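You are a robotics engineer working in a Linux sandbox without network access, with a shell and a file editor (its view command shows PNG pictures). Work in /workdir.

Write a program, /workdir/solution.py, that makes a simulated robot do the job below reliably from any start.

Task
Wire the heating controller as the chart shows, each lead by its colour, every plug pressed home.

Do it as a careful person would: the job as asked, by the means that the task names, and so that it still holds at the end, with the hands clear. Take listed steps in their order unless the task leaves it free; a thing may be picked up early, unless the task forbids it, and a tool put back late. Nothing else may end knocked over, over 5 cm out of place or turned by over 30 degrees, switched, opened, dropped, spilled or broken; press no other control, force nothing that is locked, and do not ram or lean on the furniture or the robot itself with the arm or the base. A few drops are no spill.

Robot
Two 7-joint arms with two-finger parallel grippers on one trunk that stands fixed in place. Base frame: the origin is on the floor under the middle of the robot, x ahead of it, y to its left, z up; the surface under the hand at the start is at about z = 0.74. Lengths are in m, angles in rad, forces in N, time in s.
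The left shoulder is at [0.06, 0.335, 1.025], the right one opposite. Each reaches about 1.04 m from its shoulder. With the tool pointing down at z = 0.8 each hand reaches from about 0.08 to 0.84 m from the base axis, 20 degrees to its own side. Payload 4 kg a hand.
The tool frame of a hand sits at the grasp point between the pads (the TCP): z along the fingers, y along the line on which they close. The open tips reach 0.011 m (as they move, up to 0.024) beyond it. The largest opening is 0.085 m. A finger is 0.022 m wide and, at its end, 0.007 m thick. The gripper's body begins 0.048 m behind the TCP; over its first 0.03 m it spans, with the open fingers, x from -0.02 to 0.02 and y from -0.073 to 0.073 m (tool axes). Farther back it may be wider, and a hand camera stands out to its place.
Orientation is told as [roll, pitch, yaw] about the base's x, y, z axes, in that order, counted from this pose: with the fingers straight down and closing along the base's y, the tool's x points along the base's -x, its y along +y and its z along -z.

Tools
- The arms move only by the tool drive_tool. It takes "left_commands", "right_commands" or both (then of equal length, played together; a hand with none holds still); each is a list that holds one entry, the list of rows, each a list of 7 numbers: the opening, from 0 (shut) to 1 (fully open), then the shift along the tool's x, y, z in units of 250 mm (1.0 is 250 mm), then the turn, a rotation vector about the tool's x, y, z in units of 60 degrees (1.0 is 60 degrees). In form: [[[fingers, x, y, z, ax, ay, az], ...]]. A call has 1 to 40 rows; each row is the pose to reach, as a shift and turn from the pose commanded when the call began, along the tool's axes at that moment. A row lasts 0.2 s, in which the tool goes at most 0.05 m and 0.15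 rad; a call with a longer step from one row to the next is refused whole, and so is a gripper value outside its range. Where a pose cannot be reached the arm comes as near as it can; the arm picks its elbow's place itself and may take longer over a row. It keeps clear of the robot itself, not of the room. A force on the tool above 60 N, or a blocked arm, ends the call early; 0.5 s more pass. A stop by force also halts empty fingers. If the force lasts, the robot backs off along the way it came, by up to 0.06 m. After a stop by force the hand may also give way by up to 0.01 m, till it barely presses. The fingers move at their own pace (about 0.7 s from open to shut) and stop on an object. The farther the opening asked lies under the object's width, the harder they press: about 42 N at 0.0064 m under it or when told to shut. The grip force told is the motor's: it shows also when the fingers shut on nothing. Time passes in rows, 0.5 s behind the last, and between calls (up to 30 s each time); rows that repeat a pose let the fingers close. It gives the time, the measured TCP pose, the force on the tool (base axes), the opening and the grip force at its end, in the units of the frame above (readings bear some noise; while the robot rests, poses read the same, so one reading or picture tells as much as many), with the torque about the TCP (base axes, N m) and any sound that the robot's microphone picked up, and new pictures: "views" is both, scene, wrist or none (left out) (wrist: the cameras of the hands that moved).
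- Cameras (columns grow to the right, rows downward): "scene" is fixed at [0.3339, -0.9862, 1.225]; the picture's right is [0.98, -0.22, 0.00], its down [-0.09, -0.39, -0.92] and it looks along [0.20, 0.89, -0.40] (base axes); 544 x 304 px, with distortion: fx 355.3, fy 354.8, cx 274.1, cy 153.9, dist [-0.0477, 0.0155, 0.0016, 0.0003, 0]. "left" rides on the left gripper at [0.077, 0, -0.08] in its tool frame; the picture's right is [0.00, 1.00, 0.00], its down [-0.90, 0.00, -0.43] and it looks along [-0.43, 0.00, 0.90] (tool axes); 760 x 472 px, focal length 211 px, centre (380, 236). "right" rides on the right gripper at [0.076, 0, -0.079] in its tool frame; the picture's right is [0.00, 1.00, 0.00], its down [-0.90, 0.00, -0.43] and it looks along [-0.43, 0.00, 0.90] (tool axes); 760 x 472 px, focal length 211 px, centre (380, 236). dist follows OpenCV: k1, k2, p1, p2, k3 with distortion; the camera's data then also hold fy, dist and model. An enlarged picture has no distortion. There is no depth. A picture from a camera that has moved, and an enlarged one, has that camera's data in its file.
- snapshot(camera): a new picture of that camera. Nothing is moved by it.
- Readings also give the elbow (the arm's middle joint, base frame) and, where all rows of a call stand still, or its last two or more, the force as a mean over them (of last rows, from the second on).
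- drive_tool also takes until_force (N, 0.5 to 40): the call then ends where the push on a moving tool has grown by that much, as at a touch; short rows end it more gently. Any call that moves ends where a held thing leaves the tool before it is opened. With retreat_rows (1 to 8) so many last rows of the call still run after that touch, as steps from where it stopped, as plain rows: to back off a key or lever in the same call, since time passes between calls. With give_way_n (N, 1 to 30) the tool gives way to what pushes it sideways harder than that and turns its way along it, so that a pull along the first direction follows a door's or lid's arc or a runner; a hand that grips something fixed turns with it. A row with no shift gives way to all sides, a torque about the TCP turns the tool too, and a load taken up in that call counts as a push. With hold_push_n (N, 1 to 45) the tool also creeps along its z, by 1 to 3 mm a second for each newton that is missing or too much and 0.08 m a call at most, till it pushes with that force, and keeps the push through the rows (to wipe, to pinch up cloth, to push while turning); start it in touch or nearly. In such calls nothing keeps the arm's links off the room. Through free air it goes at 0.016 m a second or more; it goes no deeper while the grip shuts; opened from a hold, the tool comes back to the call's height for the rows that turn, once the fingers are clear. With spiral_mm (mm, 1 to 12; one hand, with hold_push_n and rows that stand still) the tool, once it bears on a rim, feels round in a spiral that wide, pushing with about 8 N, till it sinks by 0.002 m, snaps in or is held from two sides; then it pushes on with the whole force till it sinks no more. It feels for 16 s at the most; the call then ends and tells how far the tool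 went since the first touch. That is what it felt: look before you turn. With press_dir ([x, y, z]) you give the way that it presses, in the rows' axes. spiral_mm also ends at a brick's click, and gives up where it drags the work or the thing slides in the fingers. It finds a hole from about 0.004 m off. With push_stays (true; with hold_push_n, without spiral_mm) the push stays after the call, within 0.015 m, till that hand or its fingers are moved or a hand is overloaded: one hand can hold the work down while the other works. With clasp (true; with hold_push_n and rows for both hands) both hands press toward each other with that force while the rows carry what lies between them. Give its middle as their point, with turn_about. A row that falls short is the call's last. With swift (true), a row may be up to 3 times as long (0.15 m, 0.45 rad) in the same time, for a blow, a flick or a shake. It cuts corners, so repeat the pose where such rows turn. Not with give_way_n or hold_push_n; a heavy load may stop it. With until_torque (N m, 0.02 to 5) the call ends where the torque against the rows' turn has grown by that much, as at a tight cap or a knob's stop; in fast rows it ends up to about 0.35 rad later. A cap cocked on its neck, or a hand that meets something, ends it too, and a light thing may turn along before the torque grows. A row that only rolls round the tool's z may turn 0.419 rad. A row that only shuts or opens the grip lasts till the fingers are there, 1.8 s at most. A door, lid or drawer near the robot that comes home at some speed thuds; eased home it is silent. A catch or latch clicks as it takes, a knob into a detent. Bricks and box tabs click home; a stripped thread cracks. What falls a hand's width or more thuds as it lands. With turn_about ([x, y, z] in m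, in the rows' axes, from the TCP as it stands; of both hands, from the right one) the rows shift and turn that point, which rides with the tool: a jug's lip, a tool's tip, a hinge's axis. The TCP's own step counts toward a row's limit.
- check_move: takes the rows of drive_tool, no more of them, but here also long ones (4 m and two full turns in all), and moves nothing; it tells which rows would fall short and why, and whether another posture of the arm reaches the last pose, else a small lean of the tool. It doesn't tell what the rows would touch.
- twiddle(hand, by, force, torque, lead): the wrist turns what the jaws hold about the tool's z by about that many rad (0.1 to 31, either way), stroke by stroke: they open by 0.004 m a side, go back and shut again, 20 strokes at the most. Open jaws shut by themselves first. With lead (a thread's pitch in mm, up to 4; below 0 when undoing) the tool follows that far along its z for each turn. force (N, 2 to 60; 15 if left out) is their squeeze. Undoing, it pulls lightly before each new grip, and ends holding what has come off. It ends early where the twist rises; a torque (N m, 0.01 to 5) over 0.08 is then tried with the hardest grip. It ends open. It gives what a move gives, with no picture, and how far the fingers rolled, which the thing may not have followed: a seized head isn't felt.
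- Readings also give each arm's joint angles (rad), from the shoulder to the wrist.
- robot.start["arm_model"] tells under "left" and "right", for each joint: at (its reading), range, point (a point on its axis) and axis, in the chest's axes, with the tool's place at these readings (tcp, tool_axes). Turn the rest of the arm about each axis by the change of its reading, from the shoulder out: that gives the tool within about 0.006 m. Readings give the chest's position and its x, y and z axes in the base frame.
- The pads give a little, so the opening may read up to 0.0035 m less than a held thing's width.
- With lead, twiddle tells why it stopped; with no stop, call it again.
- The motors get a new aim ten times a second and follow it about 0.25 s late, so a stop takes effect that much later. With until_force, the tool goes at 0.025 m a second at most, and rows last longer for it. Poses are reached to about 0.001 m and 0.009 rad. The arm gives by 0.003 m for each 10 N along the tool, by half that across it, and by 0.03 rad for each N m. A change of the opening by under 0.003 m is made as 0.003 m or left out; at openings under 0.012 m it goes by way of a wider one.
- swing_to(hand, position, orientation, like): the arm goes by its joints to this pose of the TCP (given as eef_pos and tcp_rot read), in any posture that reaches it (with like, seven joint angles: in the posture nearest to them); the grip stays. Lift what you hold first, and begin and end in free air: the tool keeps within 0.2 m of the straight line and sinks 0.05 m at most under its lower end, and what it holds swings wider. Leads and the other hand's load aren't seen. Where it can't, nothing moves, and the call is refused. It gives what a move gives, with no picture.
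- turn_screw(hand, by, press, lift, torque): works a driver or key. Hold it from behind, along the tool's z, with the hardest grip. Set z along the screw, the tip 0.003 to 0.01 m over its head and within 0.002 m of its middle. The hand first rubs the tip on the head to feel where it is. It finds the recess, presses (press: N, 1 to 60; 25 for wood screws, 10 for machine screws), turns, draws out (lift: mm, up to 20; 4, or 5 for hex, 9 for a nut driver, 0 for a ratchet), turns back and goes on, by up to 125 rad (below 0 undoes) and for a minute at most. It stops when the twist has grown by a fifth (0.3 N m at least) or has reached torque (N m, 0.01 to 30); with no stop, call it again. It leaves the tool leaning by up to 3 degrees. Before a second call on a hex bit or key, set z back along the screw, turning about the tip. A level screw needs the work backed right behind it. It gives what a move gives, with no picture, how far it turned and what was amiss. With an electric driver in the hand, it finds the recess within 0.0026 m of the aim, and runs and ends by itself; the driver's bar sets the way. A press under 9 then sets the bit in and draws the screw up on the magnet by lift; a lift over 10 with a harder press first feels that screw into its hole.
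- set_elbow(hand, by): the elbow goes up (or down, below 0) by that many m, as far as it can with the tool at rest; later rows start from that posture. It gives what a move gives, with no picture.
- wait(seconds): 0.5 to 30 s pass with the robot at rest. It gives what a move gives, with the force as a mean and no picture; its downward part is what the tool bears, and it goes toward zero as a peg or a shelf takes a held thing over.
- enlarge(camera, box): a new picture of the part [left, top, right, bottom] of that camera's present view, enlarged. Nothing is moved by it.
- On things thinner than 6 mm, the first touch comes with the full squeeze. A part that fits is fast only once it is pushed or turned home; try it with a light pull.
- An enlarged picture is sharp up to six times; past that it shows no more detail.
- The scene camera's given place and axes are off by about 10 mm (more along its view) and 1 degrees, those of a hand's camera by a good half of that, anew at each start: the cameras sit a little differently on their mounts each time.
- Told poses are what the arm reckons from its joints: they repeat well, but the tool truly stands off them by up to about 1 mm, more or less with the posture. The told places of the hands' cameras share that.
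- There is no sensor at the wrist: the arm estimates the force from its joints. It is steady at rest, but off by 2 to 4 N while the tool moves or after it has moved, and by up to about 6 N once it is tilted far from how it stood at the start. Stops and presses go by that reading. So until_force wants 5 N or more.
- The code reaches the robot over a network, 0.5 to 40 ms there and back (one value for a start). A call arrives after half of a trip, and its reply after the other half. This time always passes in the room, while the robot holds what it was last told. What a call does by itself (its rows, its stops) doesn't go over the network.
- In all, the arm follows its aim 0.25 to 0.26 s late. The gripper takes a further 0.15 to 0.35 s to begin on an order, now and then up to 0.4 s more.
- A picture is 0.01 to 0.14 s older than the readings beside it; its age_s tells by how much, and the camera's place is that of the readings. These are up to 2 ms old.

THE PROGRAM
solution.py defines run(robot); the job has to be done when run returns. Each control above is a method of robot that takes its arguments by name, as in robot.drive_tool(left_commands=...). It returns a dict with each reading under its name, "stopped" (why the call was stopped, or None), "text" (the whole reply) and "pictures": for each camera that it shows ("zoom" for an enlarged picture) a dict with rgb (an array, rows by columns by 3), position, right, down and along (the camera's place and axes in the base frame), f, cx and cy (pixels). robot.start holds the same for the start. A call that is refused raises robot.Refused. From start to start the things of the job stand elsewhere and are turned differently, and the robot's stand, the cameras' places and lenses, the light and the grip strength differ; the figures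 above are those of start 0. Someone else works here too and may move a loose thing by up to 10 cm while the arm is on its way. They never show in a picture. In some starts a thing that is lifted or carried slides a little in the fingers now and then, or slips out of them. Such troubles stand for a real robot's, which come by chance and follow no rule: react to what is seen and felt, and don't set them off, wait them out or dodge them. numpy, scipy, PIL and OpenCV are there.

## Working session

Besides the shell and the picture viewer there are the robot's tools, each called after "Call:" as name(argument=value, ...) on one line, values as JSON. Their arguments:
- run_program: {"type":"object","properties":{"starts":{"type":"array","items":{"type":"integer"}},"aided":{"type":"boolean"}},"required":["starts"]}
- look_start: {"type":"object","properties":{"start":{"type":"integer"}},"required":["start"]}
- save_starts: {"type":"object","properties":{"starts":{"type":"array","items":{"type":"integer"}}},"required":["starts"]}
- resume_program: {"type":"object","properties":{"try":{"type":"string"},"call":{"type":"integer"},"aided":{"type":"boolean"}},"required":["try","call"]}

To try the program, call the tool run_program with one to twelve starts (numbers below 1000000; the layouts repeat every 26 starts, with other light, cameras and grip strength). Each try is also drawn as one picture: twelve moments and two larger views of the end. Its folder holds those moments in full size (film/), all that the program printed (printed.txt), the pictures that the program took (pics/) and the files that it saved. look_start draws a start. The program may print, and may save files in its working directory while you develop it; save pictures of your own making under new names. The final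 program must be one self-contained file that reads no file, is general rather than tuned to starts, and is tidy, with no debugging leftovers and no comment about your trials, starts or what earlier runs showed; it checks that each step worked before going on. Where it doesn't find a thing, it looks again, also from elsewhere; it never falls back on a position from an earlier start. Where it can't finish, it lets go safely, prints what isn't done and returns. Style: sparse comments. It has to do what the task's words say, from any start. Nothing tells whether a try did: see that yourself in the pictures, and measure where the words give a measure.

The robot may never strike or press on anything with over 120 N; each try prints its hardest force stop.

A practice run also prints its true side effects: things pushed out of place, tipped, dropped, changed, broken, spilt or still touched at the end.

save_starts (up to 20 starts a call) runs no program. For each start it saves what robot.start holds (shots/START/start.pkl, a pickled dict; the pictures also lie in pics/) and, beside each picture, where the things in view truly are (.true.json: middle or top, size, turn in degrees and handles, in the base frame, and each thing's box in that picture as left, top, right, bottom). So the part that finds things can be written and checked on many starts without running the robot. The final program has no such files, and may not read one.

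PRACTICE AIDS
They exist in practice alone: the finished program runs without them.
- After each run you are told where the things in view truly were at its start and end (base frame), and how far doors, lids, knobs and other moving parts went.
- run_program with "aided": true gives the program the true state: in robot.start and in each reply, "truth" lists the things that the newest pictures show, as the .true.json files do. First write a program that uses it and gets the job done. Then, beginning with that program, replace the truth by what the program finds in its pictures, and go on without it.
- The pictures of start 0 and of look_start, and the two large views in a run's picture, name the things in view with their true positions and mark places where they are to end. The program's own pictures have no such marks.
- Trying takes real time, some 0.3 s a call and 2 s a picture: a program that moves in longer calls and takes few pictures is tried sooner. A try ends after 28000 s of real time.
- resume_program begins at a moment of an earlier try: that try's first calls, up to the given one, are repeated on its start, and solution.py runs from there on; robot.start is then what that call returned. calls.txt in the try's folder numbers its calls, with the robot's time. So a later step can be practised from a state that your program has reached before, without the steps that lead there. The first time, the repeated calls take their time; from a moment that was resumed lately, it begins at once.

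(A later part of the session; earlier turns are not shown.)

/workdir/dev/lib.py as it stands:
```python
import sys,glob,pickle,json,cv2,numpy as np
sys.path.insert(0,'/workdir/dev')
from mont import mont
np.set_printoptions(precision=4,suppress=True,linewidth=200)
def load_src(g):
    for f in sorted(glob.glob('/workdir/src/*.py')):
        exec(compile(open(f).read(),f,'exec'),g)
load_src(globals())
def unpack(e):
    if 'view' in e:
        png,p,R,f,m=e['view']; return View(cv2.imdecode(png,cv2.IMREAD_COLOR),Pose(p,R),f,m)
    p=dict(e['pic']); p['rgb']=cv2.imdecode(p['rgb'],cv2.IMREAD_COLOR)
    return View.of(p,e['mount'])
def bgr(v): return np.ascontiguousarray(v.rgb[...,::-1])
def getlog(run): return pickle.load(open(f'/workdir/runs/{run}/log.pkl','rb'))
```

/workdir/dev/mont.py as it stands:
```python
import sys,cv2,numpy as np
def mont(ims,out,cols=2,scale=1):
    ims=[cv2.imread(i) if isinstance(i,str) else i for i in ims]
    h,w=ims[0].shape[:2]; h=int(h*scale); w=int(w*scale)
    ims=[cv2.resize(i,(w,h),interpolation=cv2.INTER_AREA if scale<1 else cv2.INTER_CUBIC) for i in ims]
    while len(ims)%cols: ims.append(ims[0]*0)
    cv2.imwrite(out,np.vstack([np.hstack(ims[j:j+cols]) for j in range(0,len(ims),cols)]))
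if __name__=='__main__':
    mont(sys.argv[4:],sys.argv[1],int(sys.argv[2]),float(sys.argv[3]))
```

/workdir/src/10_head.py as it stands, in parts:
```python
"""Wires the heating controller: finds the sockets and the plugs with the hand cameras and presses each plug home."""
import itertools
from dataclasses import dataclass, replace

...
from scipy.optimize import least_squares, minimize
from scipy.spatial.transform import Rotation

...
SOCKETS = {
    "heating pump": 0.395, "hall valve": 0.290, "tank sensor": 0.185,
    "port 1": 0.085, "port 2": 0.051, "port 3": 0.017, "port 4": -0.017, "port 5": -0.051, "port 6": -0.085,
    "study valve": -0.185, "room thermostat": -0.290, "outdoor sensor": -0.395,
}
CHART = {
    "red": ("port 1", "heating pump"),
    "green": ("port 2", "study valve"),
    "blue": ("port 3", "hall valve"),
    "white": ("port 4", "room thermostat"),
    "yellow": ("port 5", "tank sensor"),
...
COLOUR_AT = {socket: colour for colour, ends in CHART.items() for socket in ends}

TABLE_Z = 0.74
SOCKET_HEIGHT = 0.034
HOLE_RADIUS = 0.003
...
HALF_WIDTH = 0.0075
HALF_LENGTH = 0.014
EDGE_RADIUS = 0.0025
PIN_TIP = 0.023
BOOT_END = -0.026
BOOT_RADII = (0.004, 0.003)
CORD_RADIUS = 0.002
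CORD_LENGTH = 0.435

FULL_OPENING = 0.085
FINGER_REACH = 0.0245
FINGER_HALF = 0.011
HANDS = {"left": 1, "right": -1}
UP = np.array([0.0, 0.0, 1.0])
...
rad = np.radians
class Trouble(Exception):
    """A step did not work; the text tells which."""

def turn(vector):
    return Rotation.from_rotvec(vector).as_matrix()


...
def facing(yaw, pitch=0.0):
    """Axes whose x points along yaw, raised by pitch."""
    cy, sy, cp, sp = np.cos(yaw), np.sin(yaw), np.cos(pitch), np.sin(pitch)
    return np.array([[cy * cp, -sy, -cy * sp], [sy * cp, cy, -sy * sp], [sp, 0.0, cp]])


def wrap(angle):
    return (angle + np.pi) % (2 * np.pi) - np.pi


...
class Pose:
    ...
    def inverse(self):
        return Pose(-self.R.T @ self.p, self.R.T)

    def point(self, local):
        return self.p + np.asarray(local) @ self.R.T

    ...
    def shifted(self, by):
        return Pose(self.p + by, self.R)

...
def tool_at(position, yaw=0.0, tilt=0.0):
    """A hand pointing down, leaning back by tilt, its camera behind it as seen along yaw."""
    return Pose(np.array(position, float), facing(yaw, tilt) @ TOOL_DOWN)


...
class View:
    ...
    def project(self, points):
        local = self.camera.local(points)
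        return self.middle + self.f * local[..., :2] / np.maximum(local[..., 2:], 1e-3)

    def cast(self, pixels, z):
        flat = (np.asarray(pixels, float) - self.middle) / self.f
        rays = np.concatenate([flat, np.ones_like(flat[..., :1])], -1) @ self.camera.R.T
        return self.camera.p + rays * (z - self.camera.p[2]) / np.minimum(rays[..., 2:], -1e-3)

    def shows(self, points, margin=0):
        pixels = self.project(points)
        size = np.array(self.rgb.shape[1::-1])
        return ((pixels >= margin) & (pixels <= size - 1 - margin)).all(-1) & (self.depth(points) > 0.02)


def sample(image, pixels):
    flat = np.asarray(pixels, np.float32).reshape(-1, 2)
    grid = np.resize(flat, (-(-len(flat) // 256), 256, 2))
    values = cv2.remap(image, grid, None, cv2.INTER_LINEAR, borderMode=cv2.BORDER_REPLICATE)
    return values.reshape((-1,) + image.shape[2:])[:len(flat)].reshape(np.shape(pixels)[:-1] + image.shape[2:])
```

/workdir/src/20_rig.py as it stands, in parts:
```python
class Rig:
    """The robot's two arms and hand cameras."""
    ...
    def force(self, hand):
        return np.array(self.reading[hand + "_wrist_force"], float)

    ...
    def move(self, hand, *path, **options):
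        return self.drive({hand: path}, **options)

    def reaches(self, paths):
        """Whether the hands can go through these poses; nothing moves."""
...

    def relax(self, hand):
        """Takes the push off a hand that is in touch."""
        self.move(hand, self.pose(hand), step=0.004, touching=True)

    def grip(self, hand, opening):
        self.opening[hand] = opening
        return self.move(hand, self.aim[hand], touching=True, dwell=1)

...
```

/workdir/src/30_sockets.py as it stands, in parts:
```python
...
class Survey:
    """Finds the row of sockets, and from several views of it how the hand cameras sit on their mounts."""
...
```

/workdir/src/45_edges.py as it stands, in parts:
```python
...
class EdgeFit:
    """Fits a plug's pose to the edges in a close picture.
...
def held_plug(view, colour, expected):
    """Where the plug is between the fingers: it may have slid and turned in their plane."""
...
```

```bash
cd /workdir && cat > src/40_plugs.py <<'EOF'
def ring(x, radius):
    return np.array([[x, radius * np.cos(a), radius * np.sin(a)] for a in np.arange(16) * np.pi / 8])


def rounded_body():
    ways = np.array([way for way in itertools.product((0, 1), repeat=3) if any(way)], float)
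    ways /= np.linalg.norm(ways, axis=1)[:, None]
    corner = [HALF_LENGTH, 0.96 * HALF_WIDTH, HALF_WIDTH] + EDGE_RADIUS * (ways - 1)
    return np.vstack([corner * signs for signs in itertools.product((-1, 1), repeat=3)])


# The convex parts of a plug that have the lead's colour.
BODY = rounded_body()
BOOT = np.vstack([ring(-HALF_LENGTH, BOOT_RADII[0]), ring(BOOT_END, BOOT_RADII[1])])
STUB = np.vstack([ring(BOOT_END, CORD_RADIUS), ring(BOOT_END - 0.008, CORD_RADIUS)])


@dataclass(eq=False)
class Plug:
    colour: str
    pose: Pose
    quality: float = 1.0


def distinct(plugs):
    kept = []
    for plug in sorted(plugs, key=lambda plug: -plug.quality):
        if all(np.linalg.norm(plug.pose.p - other.pose.p) > 0.0135 for other in kept):
            kept.append(plug)
    return kept


def colour_shares(rgb, backdrop):
    """For each lead's colour, how far each pixel has it, from 0 to 1; "dark" is black that is too deep for a shadow."""
    ratio = np.log(rgb.astype(np.float32) + 10) - np.log(np.asarray(backdrop, np.float32) + 10)
    red, green, blue = np.moveaxis(ratio, -1, 0)
    tint = (red - green) / 2 ** 0.5 + 1j * (red + green - 2 * blue) / 6 ** 0.5
    shares = {}
    for colour, (hue, strength) in HUES.items():
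        own = tint * np.exp(-1j * rad(hue))
        shares[colour] = (own.real - np.clip(2 * np.abs(own.imag) - 0.4 * own.real, 0, None)) / strength
    light = ratio.mean(-1)
    plain = np.clip(2 - np.abs(tint) / 0.11, 0, 1)
    headroom = np.clip(np.log(260 / (np.mean(backdrop, -1) + 10)), 0.1, 0.3)
    shares["white"] = np.minimum(light / headroom, 1) * plain
    shares["black"] = np.minimum((-light - 0.4) / 0.3, 1) * plain
    shares["dark"] = np.minimum((-light - 0.6) / 0.2, 1) * plain
    return {colour: np.clip(share, 0, 1).astype(np.float32) for colour, share in shares.items()}


class TableMap:
    """A picture of the table before the row, redrawn as from straight above and split by colour."""

    def __init__(self, view, row, scale):
        self.row, self.scale = row, scale
        height, width = view.rgb.shape[:2]
        corners = row.local(view.cast([[0, 0], [width, 0], [0, height], [width, height]], LYING_Z))[:, :2]
        low = np.maximum(corners.min(0), [-0.42, -0.65])
        high = np.maximum(np.minimum(corners.max(0), [0.0, 0.65]), low + 0.02)
        camera = Pose(view.camera.p, row.R @ [[0, -1, 0], [-1, 0, 0], [0, 0, -1]])
        self.view = View(None, camera, (view.camera.p[2] - LYING_Z) / scale, np.zeros(2))
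        self.view.middle = -self.view.project(row.point([*high, LYING_Z - row.p[2]]))
        rows, columns = ((high - low) / scale).astype(int)
        self.places = self.view.cast(np.dstack(np.meshgrid(np.arange(columns), np.arange(rows))), LYING_Z)
        self.view.rgb = sample(view.rgb, view.project(self.places))
        self.valid = view.shows(self.places) & (row.local(self.places)[..., 0] < -0.008)
        shares = colour_shares(cv2.GaussianBlur(self.view.rgb, (0, 0), 0.7), self.backdrop())
        self.valid &= ~self.beyond_table(shares["black"])
        self.shares = {colour: shares[colour] * self.valid for colour in CHART}
        self.masks = {colour: self.long_parts((shares["dark" if colour == "black" else colour] > 0.6) & self.valid)
                      for colour in CHART}

    def disc(self, radius):
        return cv2.getStructuringElement(cv2.MORPH_ELLIPSE, (2 * round(radius / self.scale) + 1,) * 2)

    def backdrop(self):
        """The bare table's colour at each pixel."""
        rgb = self.view.rgb.astype(np.float32)
        step = max(1, round(0.003 / self.scale))
        small, valid = rgb[::step, ::step], self.valid[::step, ::step]
        table = np.broadcast_to(np.median(small[valid], 0) if valid.any() else 128.0, small.shape)
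        for limit in (0.35, 0.2, 0.12):
            ratio = np.log((small + 10) / (table + 10))
            bare = (valid & (np.abs(ratio).max(2) < limit) & (np.ptp(ratio, axis=2) < 0.15)).astype(np.float32)
            spread = 0.03 / (step * self.scale)
            total, weight = (cv2.GaussianBlur(part, (0, 0), spread) for part in (small * bare[..., None], bare))
            table = (total + 1e-3 * table) / (weight[..., None] + 1e-3)
        return cv2.resize(table.astype(np.float32), rgb.shape[1::-1])

    def beyond_table(self, black):
        """Dark parts at the picture's rim that are too wide for a plug."""
        local = self.row.local(self.places)
        rim = (local[..., 0] < -0.3) | (np.abs(local[..., 1]) > 0.55)
        if not rim.any():
            return rim
        dark = (((black > 0.3) | ~self.valid) & rim).astype(np.uint8)
        wide = cv2.erode(dark, self.disc(0.016), borderValue=1)
        return cv2.dilate(wide, self.disc(0.019)) > 0

    def long_parts(self, mask):
        _, labels, stats, _ = cv2.connectedComponentsWithStats(mask.astype(np.uint8))
        return mask & (np.hypot(stats[:, 2], stats[:, 3]) * self.scale > 0.02)[labels]

    def outline(self, pose, corner, shape):
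        mask = np.zeros(shape, np.uint8)
        for points in (BODY, BOOT, STUB):
            pixels = (self.view.project(pose.point(points)) - corner - 0.25) * 16
            cv2.fillConvexPoly(mask, cv2.convexHull(pixels.astype(np.int32)), 255, cv2.LINE_8, 4)
        return mask

    def covered_by(self, pose, margin):
        return cv2.dilate(self.outline(pose, 0, self.valid.shape), self.disc(margin)) > 0

    def leave_out(self, plug):
        self.shares[plug.colour][self.covered_by(plug.pose, 0.004)] = 0

    def fit(self, colour, pixel):
        """The lying plug that best fills the colour round a pixel."""
        reach = int(0.05 / self.scale)
        corner = np.maximum(np.asarray(pixel) - reach, 0)
        window = np.s_[corner[1]:pixel[1] + reach, corner[0]:pixel[0] + reach]
        own = self.shares[colour][window]
        others = np.any([mask[window] for name, mask in self.masks.items() if name != colour], 0)
        gain = ((2 * own - 1) * (self.valid[window] & ~others)).astype(np.float32)
        start = self.places[pixel[1], pixel[0]]

        def pose(values):
            return Pose(start + [values[0] * 0.001, values[1] * 0.001, 0], facing(values[2] / 20))

        def loss(values):
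            return -cv2.sumElems(cv2.copyTo(gain, self.outline(pose(values), corner, gain.shape)))[0]

        def refine(guess):
            return minimize(loss, guess, method="Nelder-Mead", options={
                "initial_simplex": guess + np.vstack([np.zeros(3), 2 * np.eye(3)]), "xatol": 0.1, "fatol": np.inf})

        guesses = sorted((np.array([ahead * np.cos(yaw), ahead * np.sin(yaw), 20 * yaw])
                          for yaw in np.arange(24) * np.pi / 12 for ahead in (-3, 2, 7)), key=loss)
        first = refine(guesses[0])
        second = refine(next(guess for guess in guesses if np.cos((guess[2] - first.x[2]) / 20) < 0.5))
        best = min(first, second, key=lambda result: result.fun)
        area = np.count_nonzero(self.outline(pose(best.x), corner, gain.shape))
        return Plug(colour, pose(best.x), -best.fun / max(area, 1))

    def plugs(self, colour):
        """Whatever may be a loose plug of that colour, the best first."""
        disc = self.disc(0.007).astype(np.float32)
        filled = cv2.filter2D(self.shares[colour], -1, disc / disc.sum(), borderType=cv2.BORDER_CONSTANT)
        filled = cv2.GaussianBlur(filled, (0, 0), 0.002 / self.scale)
        found = []
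        for _ in range(6):
            _, peak, _, pixel = cv2.minMaxLoc(filled)
            if peak < 0.45:
                break
            plug = self.fit(colour, pixel)
            for middle in (pixel, self.view.project(plug.pose.p)):
                cv2.circle(filled, tuple(map(int, middle)), int(0.014 / self.scale), 0, -1)
            if plug.quality > 0.2:
                found.append(plug)
        return distinct(found)

    def strangers(self, plug):
        """Points of cords and other plugs, in this plug's frame."""
        mask = np.any([mask for name, mask in self.masks.items() if name != plug.colour], 0)
        mask |= self.masks[plug.colour] & ~self.covered_by(plug.pose, 0.004)
        return plug.pose.local(self.places[mask])[:, :2]

    def crossings(self):
        """The pairs of colours of which the first lies over the second, as it breaks that one's line."""
        pairs = set()
        reach = int(0.011 / self.scale)
        for lower, mask in self.masks.items():
            bridged = np.zeros(mask.shape, bool)
            for angle in np.arange(12) * np.pi / 12:
                end = np.round(reach * np.array([np.cos(angle), np.sin(angle)])).astype(int)
                line = cv2.line(np.zeros((2 * reach + 1,) * 2, np.uint8), reach - end, reach + end, 1)
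                bridged |= cv2.morphologyEx(mask.astype(np.uint8), cv2.MORPH_CLOSE, line | line[::-1, ::-1]) > 0
            pairs |= {(upper, lower) for upper, other in self.masks.items()
                      if upper != lower and (bridged & other & ~mask).sum() * self.scale ** 2 > 6e-6}
        return pairs

    def cord_from(self, plug):
        """Follows the cord back from a plug; the points are 5 mm apart."""
        points, heading = [plug.pose.point([BOOT_END, 0, 0])], plug.pose.yaw + np.pi
        own = cv2.GaussianBlur(self.masks[plug.colour].astype(np.float32), (0, 0), 0.0012 / self.scale)
        bends = rad(np.arange(-30, 31, 3))
        while len(points) < 30:
            ways = np.column_stack([np.cos(heading + bends), np.sin(heading + bends), 0 * bends])
            ahead = points[-1] + ways[:, None] * np.linspace(0.004, 0.016, 5)[:, None]
            support = (sample(own, self.view.project(ahead)) * self.view.shows(ahead)).mean(1)
            if support.max() < 0.12:
                break
            best = np.argmax(support - 0.3 * bends ** 2)
            heading += bends[best]
            points.append(points[-1] + 0.005 * ways[best])
        return np.array(points)


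EOF
cat > src/50_plan.py <<'EOF'
@dataclass
class Scene:
    """What lies on the table: the loose plug meant for each socket, the points of each lead, and which lead is on top."""
    maps: list
    plugs: dict
    points: dict
    crossings: set


def gaps(points, others):
    """Each point's level distance to the nearest of the others."""
    if not len(others):
        return np.ones(len(points))
    return cKDTree(np.asarray(others)[:, :2]).query(np.asarray(points)[:, :2])[0]


def cord_line(left, right):
    """About how a cord lies between a lead's left and right plug."""
    ends = [plug.point([[BOOT_END, 0, 0], [BOOT_END - 0.05, 0, 0]])[:, :2] for plug in (left, right)]
    chord = ends[1][0] - ends[0][0]
    aside = np.array([chord[1], -chord[0]]) / (np.linalg.norm(chord) + 1e-9)
    t = np.linspace(0, 1, 60)[:, None]
    blend = np.array([1, 4, 6, 4, 1]) * t ** np.arange(5) * (1 - t) ** np.arange(5)[::-1]
    for bulge in np.arange(0, 0.6, 0.01):
        line = blend @ np.vstack([ends[0], ends[0][0] + chord / 2 + bulge * aside, ends[1][::-1]])
        if np.linalg.norm(np.diff(line, axis=0), axis=1).sum() > CORD_LENGTH:
            break
    return line


class Planner:
    """Orders the loose plugs so that as few as possible are under or beside a cord when their turn comes."""

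    def __init__(self, scene, homes, failures):
        self.scene, self.homes, self.failures = scene, homes, failures
        self.cover = functools.cache(self.cover)
        self.rest = functools.cache(self.rest)

    def place(self, socket, loose):
        return self.scene.plugs[socket].pose if socket in loose else self.homes[socket]

    def cover(self, socket, colour, loose):
        """The trouble that a lead, with these of its plugs still loose, gives in picking the plug for a socket."""
        body = self.scene.plugs[socket].pose.point(np.outer([-0.016, -0.005, 0.005, 0.016], [1, 0, 0]))
        ends = sorted(CHART[colour], key=SOCKETS.get, reverse=True)
        line = cord_line(*(self.place(end, loose) for end in ends))
        raised = line[gaps(line, [self.homes[end].p for end in ends if end not in loose]) < RAISED_REACH]
        cost = 2 / (1 + (gaps(body, raised).min() / 0.027) ** 6)
        for end in loose - {socket}:
            cost += 0.7 / (1 + (gaps(body, [self.scene.plugs[end].pose.p]).min() / 0.024) ** 6)
        if colour == COLOUR_AT[socket]:
            return cost
        if loose != set(ends) & set(self.scene.plugs):
            return cost + 1 / (1 + (gaps(body, line).min() / 0.022) ** 3)
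        near = gaps(body, self.scene.points[colour]).min()
        if (colour, COLOUR_AT[socket]) in self.scene.crossings:
            return cost + 0.12 * len(loose) + 1 / (1 + (near / 0.012) ** 4)
        return cost + 0.4 / (1 + (near / 0.011) ** 4)

    def cost(self, socket, loose):
        cost = sum(self.cover(socket, colour, loose & frozenset(ends)) for colour, ends in CHART.items())
        for partner in loose & set(CHART[COLOUR_AT[socket]]) - {socket}:
            cost += 0.8 * np.linalg.norm(self.homes[socket].p - self.scene.plugs[socket].pose.p)
            cost += 6 * max(0, np.linalg.norm(self.homes[socket].p - self.scene.plugs[partner].pose.p) - 0.3)
        return cost

    def rest(self, loose):
        return min((self.cost(socket, loose) + 1.01 * self.rest(loose - {socket}) for socket in loose), default=0.0)

    def next_socket(self):
        loose = frozenset(self.scene.plugs)
        return min(sorted(loose), key=lambda socket: self.cost(socket, loose) + 1.01 * self.rest(loose - {socket})
                   + 0.3 * self.failures[socket] ** 2)


EOF
python - <<'EOF'
s=open('/workdir/src/10_head.py').read()
s=s.replace("import itertools\n","import collections\nimport functools\nimport itertools\n").replace("from scipy.spatial.transform","from scipy.spatial import cKDTree\nfrom scipy.spatial.transform")
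s=s.replace("CORD_LENGTH = 0.435\n",'''CORD_LENGTH = 0.435
LYING_Z = TABLE_Z + HALF_WIDTH
RAISED_REACH = 0.11  # So far from a plug in its socket the cord hangs above the table.
''')
s=s.replace("\nTABLE_Z = 0.74",'''# Hue in degrees and strength of each coloured lead against the grey table.
HUES = {"red": (27, 0.8), "yellow": (82, 0.9), "green": (165, 0.42), "blue": (244, 0.63)}

TABLE_Z = 0.74''')
open('/workdir/src/10_head.py','w').write(s)
s=open('/workdir/src/20_rig.py').read()
s=s.replace('''    def relax(self''','''    def flip_wrist(self, hand):
        """Takes the wrist's other posture, in which the last joint has room to turn either way."""
        angles = np.array(self.reading[hand + "_joint angles"], float)
        if abs(angles[6]) < np.pi / 2:
            return
        angles[4:] = wrap(angles[4] + np.pi), -angles[5], wrap(angles[6] + np.pi)
        try:
            self.reading.update(self.robot.swing_to(hand=hand, position=self.reading[hand + "_eef_pos"],
                                                    orientation=self.reading[hand + "_tcp_rot"], like=angles.tolist()))
        except self.robot.Refused:
            return
        self.aim[hand] = self.pose(hand)

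    def relax(self''')
open('/workdir/src/20_rig.py','w').write(s)
EOF
cat > src/60_job.py <<'EOF'
def pinch_at(place, yaw, tilt, clearance):
    """The hand's pose with its fingertips that far over the table, either side of a place."""
    tool = tool_at([*place[:2], TABLE_Z + clearance + FINGER_HALF * np.sin(tilt)], yaw, tilt)
    return tool.shifted(-FINGER_REACH * tool.R[:, 2])


def level_hold(tilt, clearance):
    """The pose in the hand of a plug that lay flat."""
    return pinch_at([0, 0], 0, tilt, clearance).inverse() @ Pose(LYING_Z * UP, np.eye(3))


def any_within(points, xs, ys):
    inside = (points[:, 0] > xs[0]) & (points[:, 0] < xs[1]) & (np.abs(points[:, 1]) >= ys[0]) & (np.abs(points[:, 1]) < ys[1])
    return inside.sum() > 15


def other_than(hand):
    return "right" if hand == "left" else "left"


class Job:
    NARROW = 0.021
    TILTS = rad([15, 25, 30])
    CARRY_Z = TABLE_Z + 0.07
    STAND_OFF = 0.022
    # The rim of the fingers, their links, the gripper's body and its camera, in the tool frame.
    HAND = np.array([[x, y * side, z] for side in (-1, 1) for x, y, z in (
        (-0.011, 0.019, 0.0245), (0.011, 0.019, 0.0245), (-0.014, 0.05, -0.015), (0.014, 0.05, -0.015),
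        (-0.02, 0.07, -0.05), (0.02, 0.07, -0.05), (-0.045, 0.04, -0.1), (0.105, 0.045, -0.07))])

    def __init__(self, rig):
        self.rig = rig
        self.row = None
        self.seated = set()
        self.failures = collections.Counter()

    def home(self, socket, out=0.0):
        """A plug's pose in that socket, or so far out of it."""
        return self.row @ Pose(np.array([-HALF_LENGTH - out, SOCKETS[socket], 0.0]), np.eye(3))

    def clear_of_row(self, tool):
        x, _, z = self.row.local(tool.point(self.HAND)).T
        return bool(np.all(x < np.where(z < 0.09, 0.001, 0.06)))

    def parked(self, hand):
        return tool_at([0.42, 0.52 * HANDS[hand], 1.0])

    def can_go(self, hand, *path):
        rig, other = self.rig, other_than(hand)
        return all(map(self.clear_of_row, path)) and rig.reaches({hand: [rig.aim[hand], *path], other: [self.parked(other)]})

    def approach(self, hand, pose):
        """Takes one hand over its work and the other out of the way."""
        rig, other = self.rig, other_than(hand)
        rig.opening[hand] = self.NARROW
        above = pose.shifted(max(0.0, 0.93 - pose.p[2]) * UP)
        stop = rig.drive({hand: [rig.aim[hand]] * 2 + [above, pose], other: [self.parked(other)]}, dwell=2)
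        if stop or np.linalg.norm(rig.pose(hand).p - pose.p) > 0.004:
            raise Trouble("the hand did not get to its place")

    def lower(self, hand, pose):
        """Comes straight down to a pose, ready to stop at a touch. Returns by how much it stayed above."""
        rig = self.rig
        rig.move(hand, pose.shifted(0.05 * UP), step=0.02, dwell=1)
        rig.move(hand, pose, step=0.005, until_force=8, touching=True)
        return rig.pose(hand).p[2] - pose.p[2]

    def let_go(self):
        rig = self.rig
        for hand in HANDS:
            if rig.pose(hand).p[2] < 0.89:
                if rig.opening[hand] < self.NARROW:
                    rig.grip(hand, self.NARROW)
                rig.move(hand, rig.aim[hand].shifted(0.045 * UP), step=0.015)
                rig.move(hand, rig.aim[hand].shifted([-0.02, 0, max(0.01, 0.92 - rig.aim[hand].p[2])]))

    # Looking

    def overview(self):
        """Looks over the table, from other places too while a plug is missing."""
        rig = self.rig
        rig.opening = dict.fromkeys(HANDS, FULL_OPENING)
        stations = [(-0.125, 0.24, 0.245), (-0.17, 0.14, 0.22), (-0.06, 0.33, 0.22), (-0.04, 0.12, 0.2), (-0.21, 0.33, 0.25)]
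        maps, found = [], {colour: [] for colour in CHART}
        for x, y, z in stations:
            rig.drive({hand: [self.row @ tool_at([x, y * sign, z])] for hand, sign in HANDS.items()}, dwell=2)
            for hand in HANDS:
                maps.append(TableMap(rig.look(hand, 1.75, place=(0.5, 0)), self.row, 0.001))
                for socket in self.seated:
                    maps[-1].leave_out(Plug(COLOUR_AT[socket], self.home(socket)))
                for colour, ends in CHART.items():
                    if not self.seated.issuperset(ends):
                        found[colour] = distinct(found[colour] + maps[-1].plugs(colour))[:len(set(ends) - self.seated)]
            if sum(plug.quality > 0.35 for plugs in found.values() for plug in plugs) + len(self.seated) == len(SOCKETS):
                break
        plugs = {}
        for colour, ends in CHART.items():
            pairings = (dict(zip(sockets, found[colour])) for sockets in itertools.permutations(sorted(set(ends) - self.seated)))
            plugs.update(min(pairings, key=lambda pairs: sum(
                (self.row.local(plug.pose.p)[1] - SOCKETS[socket]) ** 2 for socket, plug in pairs.items())))
        points = {colour: np.vstack([table.places[table.masks[colour] & (self.row.local(table.places)[..., 1] * sign > -0.01)]
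                                     for table, sign in zip(maps, HANDS.values())]) for colour in CHART}
        return Scene(maps, plugs, points, maps[0].crossings() | maps[1].crossings())

    def inspect(self):
        """Looks at each plug in its socket. Returns those that may not be home, with how far they seem out."""
        rig = self.rig
        rig.opening = dict.fromkeys(HANDS, FULL_OPENING)
        guesses = np.array([[x, y, 0, 0, 0] for x in np.arange(-9, 1.6, 0.5) for y in (-0.7, 0, 0.7)])
        doubtful = {}
        for side, inner in ((0.34, False), (0.125, True)):
            rig.drive({hand: [self.row @ tool_at([-0.01, side * sign, 0.146])] for hand, sign in HANDS.items()}, dwell=2)
            for socket in sorted(self.seated):
                if (abs(SOCKETS[socket]) < 0.24) == inner:
                    NOTE.update(socket=socket)
                    view = rig.look("left" if SOCKETS[socket] > 0 else "right", 6, self.home(socket, 0.006).p)
                    fit = EdgeFit(view, COLOUR_AT[socket], self.home(socket), HALF_LENGTH)
                    _, offsets, score = fit.best(guesses, np.array([3.0, 0.5, 0.15, 1.5, 0.7]))
                    print("%s %.1f/%.2f" % (socket[:1] + socket[-2:], offsets[0], score), end=" ")
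                    if score < 0.3 or offsets[0] < -1.0:
                        doubtful[socket] = np.clip(-0.001 * offsets[0], 0, 0.009) * (score >= 0.3)
        print()
        return doubtful

    # Picking

    def choose_grasp(self, plug, socket):
        middle = (plug.pose.p[1] + self.home(socket).p[1]) / 2
        for tilt in self.TILTS:
            for hand in sorted(HANDS, key=lambda hand: -HANDS[hand] * middle):
                grasp = pinch_at(plug.pose.p, plug.pose.yaw, tilt, 0.001)
                pressed = self.home(socket) @ level_hold(tilt, 0.001).inverse()
                if self.can_go(hand, grasp.shifted(0.1 * UP), grasp, grasp.shifted(0.06 * UP), pressed.shifted(0.04 * UP), pressed):
                    return hand, tilt
        raise Blocked("no hand can take the plug where it lies")

    def close_look(self, hand, tilt, plug):
        """Hovers over the plug till it is seen where it was expected."""
        for _ in range(3):
            hover = pinch_at(plug.pose.p, plug.pose.yaw, tilt, 0.1)
            if not self.clear_of_row(hover.shifted(-0.1 * UP)):
                break
            self.approach(hand, hover) if _ == 0 else self.rig.move(hand, hover, step=0.02, dwell=2)
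            table = TableMap(self.rig.look(hand, 4.5, plug.pose.p), self.row, 0.0004)
            for socket in self.seated:
                table.leave_out(Plug(COLOUR_AT[socket], self.home(socket)))
            seen = min(table.plugs(plug.colour), key=lambda seen: np.linalg.norm(seen.pose.p - plug.pose.p), default=None)
            if seen is None or np.linalg.norm(seen.pose.p - plug.pose.p) > 0.04 or np.cos(seen.pose.yaw - plug.pose.yaw) < 0.7:
                break
            if np.linalg.norm(seen.pose.p - plug.pose.p) < 0.008 and abs(wrap(seen.pose.yaw - plug.pose.yaw)) < rad(10):
                return seen, table
            plug = seen
        raise Trouble("the plug is not where it was seen")

    def hemmed_in(self, plug, table, scene):
        """Whether the fingers would land on a plug, or on a cord that lies on this one or hangs beside it."""
        strangers = table.strangers(plug)
        if any_within(strangers, (-0.015, 0.018), (0, 0.0068)) and any_within(strangers, (-0.011, 0.015), (0, 0.006)):
            return "a cord lies over the plug"
        for socket in self.seated:
            cord = table.places[table.masks[COLOUR_AT[socket]] & ~table.covered_by(plug.pose, 0.004)]
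            raised = cord[gaps(cord, [self.home(socket).p]) < RAISED_REACH - 0.02]
            if any_within(plug.pose.local(raised), (-0.012, 0.024), (0, 0.022)):
                return "a cord hangs over the plug"
        for other in scene.plugs.values():
            body = plug.pose.local(other.pose.point(np.mgrid[-22:15:2, -7:8:2, :1].reshape(3, -1).T * 0.001))
            if np.linalg.norm(other.pose.p - plug.pose.p) > 0.013 and any_within(body, (-0.013, 0.013), (0, 0.019)):
                return "another plug lies against it"
        return None

    def pick(self, hand, tilt, plug, table):
        """Takes the plug by its sides and lifts it. Returns its pose in the hand."""
        rig = self.rig
        strangers = table.strangers(plug)
        clearance = 0.0048 if any_within(strangers, (-0.017, 0.017), (0.006, 0.024)) else 0.0015
        NOTE.update(clearance=clearance)
        grasp = pinch_at(plug.pose.p, plug.pose.yaw, tilt, clearance)
        short = self.lower(hand, grasp)
        if short + clearance > 0.0085:
            raise Blocked("the fingers met something beside the plug")
        rig.grip(hand, 0)
        held = level_hold(tilt, clearance + rig.pose(hand).p[2] - grasp.p[2])
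        NOTE.update(held=(held.p, held.R))
        if not self.holds_plug(hand):
            raise (Blocked if rig.width(hand) > 2 * HALF_WIDTH else Trouble)("the fingers did not shut on the plug alone %.1f" % (1000 * rig.width(hand)))
        if any_within(strangers, (0.013, 0.028), (0, 0.004)):
            rig.move(hand, rig.aim[hand].shifted(-0.025 * plug.pose.R[:, 0] + 0.002 * UP), step=0.01)
        self.carry(hand, rig.aim[hand].shifted((self.CARRY_Z - LYING_Z) * UP))
        return held

    def holds_plug(self, hand):
        return 0.0132 < self.rig.width(hand) < 0.0165

    def carry(self, hand, *path, step=0.02):
        stop = self.rig.move(hand, *path, step=step, dwell=1)
        if self.rig.width(hand) < 0.012:
            raise Trouble("the plug slipped out of the fingers")
        if stop:
            raise Trouble("the carry was stopped: " + stop)

    def pull_free(self, socket, scene):
        """Draws a plug that cannot be taken out into the open by its cord."""
        rig, plug = self.rig, scene.plugs[socket]
        table = min(scene.maps, key=lambda table: gaps([plug.pose.p], [table.view.camera.p])[0])
        cord = table.cord_from(plug)
        own = scene.points[plug.colour]
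        own = own[gaps(own, np.vstack([cord, plug.pose.point(np.outer([-0.012, 0, 0.012], [1, 0, 0]))])) > 0.016]
        others = np.vstack([own] + [points for colour, points in scene.points.items() if colour != plug.colour])
        anchors = [self.home(end).point([BOOT_END, 0, 0]) for end in self.seated & set(CHART[plug.colour])]
        options = []
        for index in range(3, len(cord) - 2):
            back = cord[index + 1] - cord[index - 1]
            yaw = np.arctan2(-back[1], -back[0])
            room = gaps(cord[index - 2:index + 3], others).min()
            for bend, length in itertools.product(rad(np.arange(-120, 121, 20)), (0.04, 0.06, 0.08, 0.1, 0.12)):
                shift = -length * facing(yaw + bend)[:, 0]
                x, y, _ = self.row.local(plug.pose.p + shift)
                end = self.row.local(cord[index] + shift)
                taut = any(np.linalg.norm(cord[index] + shift - anchor) > CORD_LENGTH - 0.005 * index - 0.04 for anchor in anchors)
                if -0.26 < x < -0.08 and abs(y) < 0.48 and -0.31 < end[0] < -0.06 and not taut:
                    free = gaps(plug.pose.point(np.outer([-0.015, 0, 0.015], [1, 0, 0])) + shift, others).min()
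                    worth = (2 * min(room, 0.022) + min(free, 0.035) - 0.0007 * index - 0.05 * length
                             - (0.004 + 0.0008 * index) * bend ** 2)
                    options.append((worth, index, yaw, shift))
        options.sort(key=lambda option: -option[0])
        for _, index, yaw, shift in options[3 * (self.failures[socket] - 1):][:40:4] or options[:1]:
            hand = "left" if cord[index][1] + shift[1] / 2 > 0 else "right"
            grasp = pinch_at(cord[index], yaw if np.cos(yaw) > -0.2 else yaw + np.pi, 0, 0.0005)
            if self.can_go(hand, grasp.shifted(0.1 * UP), grasp, grasp.shifted(shift)):
                break
        else:
            raise Trouble("the cord cannot be taken either")
        print("   tug", index, shift, end=" ")
        self.approach(hand, grasp.shifted(0.1 * UP))
        NOTE.update(tug=(cord, index, shift)); rig.look(hand, 3, cord[index])
        if self.lower(hand, grasp) > 0.003:
            raise Trouble("the fingers met something beside the cord")
        rig.grip(hand, 0)
        print("w %.1f" % (1000 * rig.width(hand)))
        if not 0.001 < rig.width(hand) < 0.0075:
            raise Trouble("the fingers did not shut on the cord alone")
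        rig.move(hand, grasp.shifted(0.005 * UP), grasp.shifted(shift + 0.005 * UP), step=0.005, until_force=7)

    # Plugging in

    def check_hold(self, hand, colour, held):
        """The plug's pose in the hand as the camera sees it; small differences from the felt one are noise."""
        expected = self.rig.pose(hand) @ held
        seen, offsets, score = held_plug(self.rig.look(hand, 6, expected.p), colour, expected)
        print("[%.1f %.1f %.0f %.2f]" % (offsets[0], offsets[2], offsets[4], score), end=" ")
        tip = expected.local(seen.point([PIN_TIP, 0, 0])) - [PIN_TIP, 0, 0]
        if score < 0.3 or (abs(tip[0]) < 0.002 and abs(tip[2]) < 0.0015 and abs(offsets[4]) < 2.5):
            return held
        return held @ Pose(offsets[:3] * [0.001, 0, 0.001], facing(0, rad(offsets[4])))

    def press(self, hand, socket, held, aside=(0.0, 0.0)):
        """Pushes the plug at its socket, with a wiggle if it binds. Returns whether it went home."""
        rig = self.rig
        heard = len(rig.sounds)
        mouth = Pose(np.array([HALF_LENGTH, 0, 0]), np.eye(3))

        def push(beyond, pitch=0.0):
            aim = self.home(socket) @ mouth @ Pose(np.array([beyond, *aside]), facing(0, rad(pitch))) @ mouth.inverse()
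            stop = rig.move(hand, aim @ held.inverse(), step=0.003, dwell=1, touching=True)
            out = -self.home(socket).local((rig.pose(hand) @ held).p)[0]
            print("%.1f/%.0fN" % (1000 * out, -rig.force(hand)[0]), end=" ")
            return np.inf if stop or rig.width(hand) < 0.012 else out

        def snapped():
            return "snap" in rig.sounds[heard:]

        out = push(0.0)
        if out < 0.0078 or snapped():
            out = push(0.011)
            for pitch in (5, -5):
                if 0.0015 < out < 0.0078 and not snapped():
                    out = push(0.011, pitch)
        rig.relax(hand)
        print("snap" if snapped() else "-", end=" ")
        return out < (0.004 if snapped() else 0.0015)

    def insert(self, hand, socket, held):
        rig = self.rig
        before = self.home(socket, self.STAND_OFF) @ held.inverse()
        above = before.shifted((self.CARRY_Z - self.row.p[2]) * UP)
        self.carry(hand, above.shifted(-0.03 * self.row.R[:, 0]), above, step=0.025)
        self.carry(hand, before, step=0.012)
        for aside in np.array([(0, 0), (0, 0), (0, -2.5), (0, 2.5), (2.5, 0), (-2.5, 0)]) * 0.001:
            held = self.check_hold(hand, COLOUR_AT[socket], held)
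            pressed = self.home(socket) @ held.inverse()
            if not self.clear_of_row(pressed) or not rig.reaches({hand: [pressed]}):
                raise Trouble("the plug sits too askew in the fingers")
            before = self.home(socket, self.STAND_OFF) @ held.inverse()
            self.carry(hand, before.shifted(self.row.R @ [0.008, *aside]), step=0.008)
            if self.press(hand, socket, held, aside):
                return
            self.carry(hand, rig.pose(hand).shifted(-0.016 * self.row.R[:, 0]), before, step=0.005)
        raise Trouble("the plug does not go into its socket")

    def put_back(self, hand, plug, held):
        rig = self.rig
        down = plug.pose.shifted(0.003 * UP) @ held.inverse()
        up = rig.aim[hand].shifted([-0.03, 0, max(0.0, self.CARRY_Z - (rig.aim[hand] @ held).p[2])])
        rig.move(hand, up, down.shifted((self.CARRY_Z - LYING_Z) * UP), step=0.02)
        self.lower(hand, down)

    def wire(self, socket, scene):
        if self.failures[socket] % 3 == 2:
            raise Blocked("it did not work from there")
        hand, tilt = self.choose_grasp(scene.plugs[socket], socket)
        print(hand[0], round(np.degrees(tilt)), end=" ")
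        plug, table = self.close_look(hand, tilt, scene.plugs[socket])
        hindrance = self.hemmed_in(plug, table, scene)
        if hindrance and self.failures[socket] < 4:
            raise Blocked(hindrance)
        held = self.pick(hand, tilt, plug, table)
        try:
            self.insert(hand, socket, held)
        except Trouble:
            if self.rig.width(hand) > 0.012:
                self.put_back(hand, plug, held)
            raise
        self.seated.add(socket)

    def press_again(self, socket, out):
        """Feels for the plug in a socket and presses it home; an empty socket is to be wired anew."""
        rig = self.rig
        held = level_hold(self.TILTS[0], 0.003)
        grasp = self.home(socket, out) @ held.inverse()
        hand = "left" if grasp.p[1] > 0 else "right"
        self.approach(hand, grasp.shifted(0.1 * UP))
        if self.lower(hand, grasp) > 0.005:
            raise Trouble("the fingers met something beside the socket")
        rig.grip(hand, 0)
        if rig.width(hand) < 0.012:
            self.seated.remove(socket)
        elif not self.press(hand, socket, held):
            raise Trouble("the plug does not go home")

    def attempt(self, socket, step, *arguments):
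        """Runs a step and leaves the hands open and raised. Returns the trouble it met, or None."""
        try:
            step(socket, *arguments)
        except Trouble as trouble:
            print(f"{COLOUR_AT[socket]} plug, {socket}: {trouble}")
            return trouble
        finally:
            self.let_go()
        return None

    def wire_loose(self):
        while len(self.seated) < len(SOCKETS) and self.failures.total() < 30:
            NOTE.clear(); NOTE.update(seated=set(self.seated))
            scene = self.overview()
            if not scene.plugs:
                return
            planner = Planner(scene, {socket: self.home(socket) for socket in SOCKETS}, self.failures)
            socket = planner.next_socket()
            loose = frozenset(scene.plugs)
            print("\n%.0f %s (%.1f/%.1f)" % (self.rig.reading["time"], socket[:7], planner.cost(socket, loose), planner.rest(loose)), end=" ")
            NOTE.update(socket=socket, colour=COLOUR_AT[socket])
            self.rig.sounds = ""
            trouble = self.attempt(socket, self.wire, scene)
            if trouble:
                self.failures[socket] += 1
            if isinstance(trouble, Blocked):
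                self.attempt(socket, self.pull_free, scene)
            if set(self.rig.sounds.split()) - {"snap"}:
                print("heard", self.rig.sounds.split(), end=" ")
            if "pop" in self.rig.sounds and len(self.seated) < len(SOCKETS):
                self.secure()

    def secure(self):
        """Presses home whatever has worked loose. Returns the sockets that were in doubt."""
        doubtful = self.inspect()
        for socket, out in doubtful.items():
            print("again", socket, end=" ")
            self.attempt(socket, self.press_again, out)
        return doubtful

    def run(self):
        rig = self.rig
        rig.drive({hand: [tool_at([0.42, 0.3 * sign, 1.0])] for hand, sign in HANDS.items()}, dwell=1)
        for hand in HANDS:
            rig.flip_wrist(hand)
        self.row = Survey(rig).run()
        for _ in range(3):
            self.wire_loose()
            print()
            if not self.secure() and len(self.seated) == len(SOCKETS):
                break
        NOTE.clear(); NOTE.update(seated=set(self.seated))
        self.overview()
        print("missing", set(SOCKETS) - self.seated)


def run(robot):
    Job(Rig(robot)).run()
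EOF
python - <<'EOF'
s=open('/workdir/src/10_head.py').read()
s=s.replace('''def turn(vector)''','''class Blocked(Trouble):
    """A plug cannot be taken where it lies."""


def turn(vector)''')
open('/workdir/src/10_head.py','w').write(s)
EOF
cat > tmp/pl.py <<'EOF'
import sys,time; sys.path.insert(0,'dev')
from lib import *
import lib; lib.NOTE={}
class FakeRig:
    def __init__(s,es): s.es={e['hand']:e for e in es}; s.n=0
    def drive(s,*a,**k): s.n+=1
    def look(s,h,*a,**k): return unpack(s.es[h])
def scene_of(es,row):
    j=Job(FakeRig(es)); j.row=row; j.seated=set(es[0].get('note',{}).get('seated',()))
    return j,j.overview()
if __name__=='__main__':
  for r in [f'010_start{s}' for s in range(6)]+['011_start6']:
    L=getlog(r); row=Pose(*L['row']); es=[e for e in L['log'] if e['by']=='overview'][:2]
    t0=time.time(); j,sc=scene_of(es,row); t1=time.time()
    P=Planner(sc,{s:j.home(s) for s in SOCKETS},j.failures); loose=frozenset(sc.plugs); out=[]
    while loose:
        s=min(loose,key=lambda s:P.cost(s,loose)+1.01*P.rest(loose-{s})); out.append('%s%s %.1f'%(COLOUR_AT[s][:3],'P' if 'port' in s else 'D',P.cost(s,loose))); loose-={s}
    print(r,j.rig.n,'%.1f %.1f'%(t1-t0,time.time()-t1),sc.crossings,'minq %.2f'%min(p.quality for p in sc.plugs.values()),'\n   ',', '.join(out))
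EOF
python tmp/pl.py
```

```text
010_start0 1 1.7 0.6 {('green', 'black'), ('black', 'green')} minq 0.70 
    greP 0.7, blaD 0.2, greD 0.0, whiD 0.2, whiP 0.2, blaP 1.0, yelP 1.2, redP 0.2, yelD 0.1, bluD 0.2, redD 0.0, bluP 1.0
010_start1 1 1.6 0.6 {('green', 'black'), ('black', 'green'), ('blue', 'red')} minq 0.60 
    greD 0.4, blaD 0.2, whiP 0.1, whiD 0.0, yelD 0.1, yelP 0.1, greP 0.4, blaP 1.6, redD 0.4, redP 0.4, bluD 0.2, bluP 0.1
010_start2 1 1.6 0.6 set() minq 0.70 
    yelP 0.1, whiP 0.4, redP 0.1, yelD 2.6, greP 0.3, greD 0.0, whiD 0.4, blaP 0.6, redD 0.0, bluD 0.3, bluP 0.2, blaD 0.0
010_start3 1 1.9 0.6 {('red', 'yellow'), ('blue', 'black'), ('black', 'blue'), ('yellow', 'red'), ('yellow', 'white')} minq 0.62 
    redP 0.6, bluD 0.4, redD 0.3, yelD 0.2, whiP 0.1, yelP 1.0, blaD 0.0, bluP 0.5, greD 0.1, whiD 0.1, greP 0.1, blaP 0.5
010_start4 1 1.4 0.6 {('green', 'white'), ('red', 'blue'), ('blue', 'red'), ('yellow', 'blue'), ('white', 'green')} minq 0.71 
    whiP 0.3, yelP 0.1, bluD 0.3, redP 1.0, redD 0.1, bluP 2.1, greD 0.1, yelD 0.0, greP 0.1, whiD 0.5, blaD 0.1, blaP 0.1
010_start5 1 1.6 0.6 {('green', 'black'), ('black', 'green'), ('white', 'green')} minq 0.66 
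    whiP 0.1, greD 0.6, blaP 0.2, whiD 0.9, yelP 0.7, yelD 0.0, redP 1.0, blaD 0.0, greP 1.1, redD 0.0, bluD 0.2, bluP 0.2
011_start6 1 1.6 0.6 set() minq 0.73 
    whiP 0.1, greD 0.1, whiD 0.1, yelD 0.1, yelP 0.0, redD 0.1, redP 0.9, greP 0.3, bluD 0.2, bluP 0.2, blaD 0.1, blaP 0.2
```

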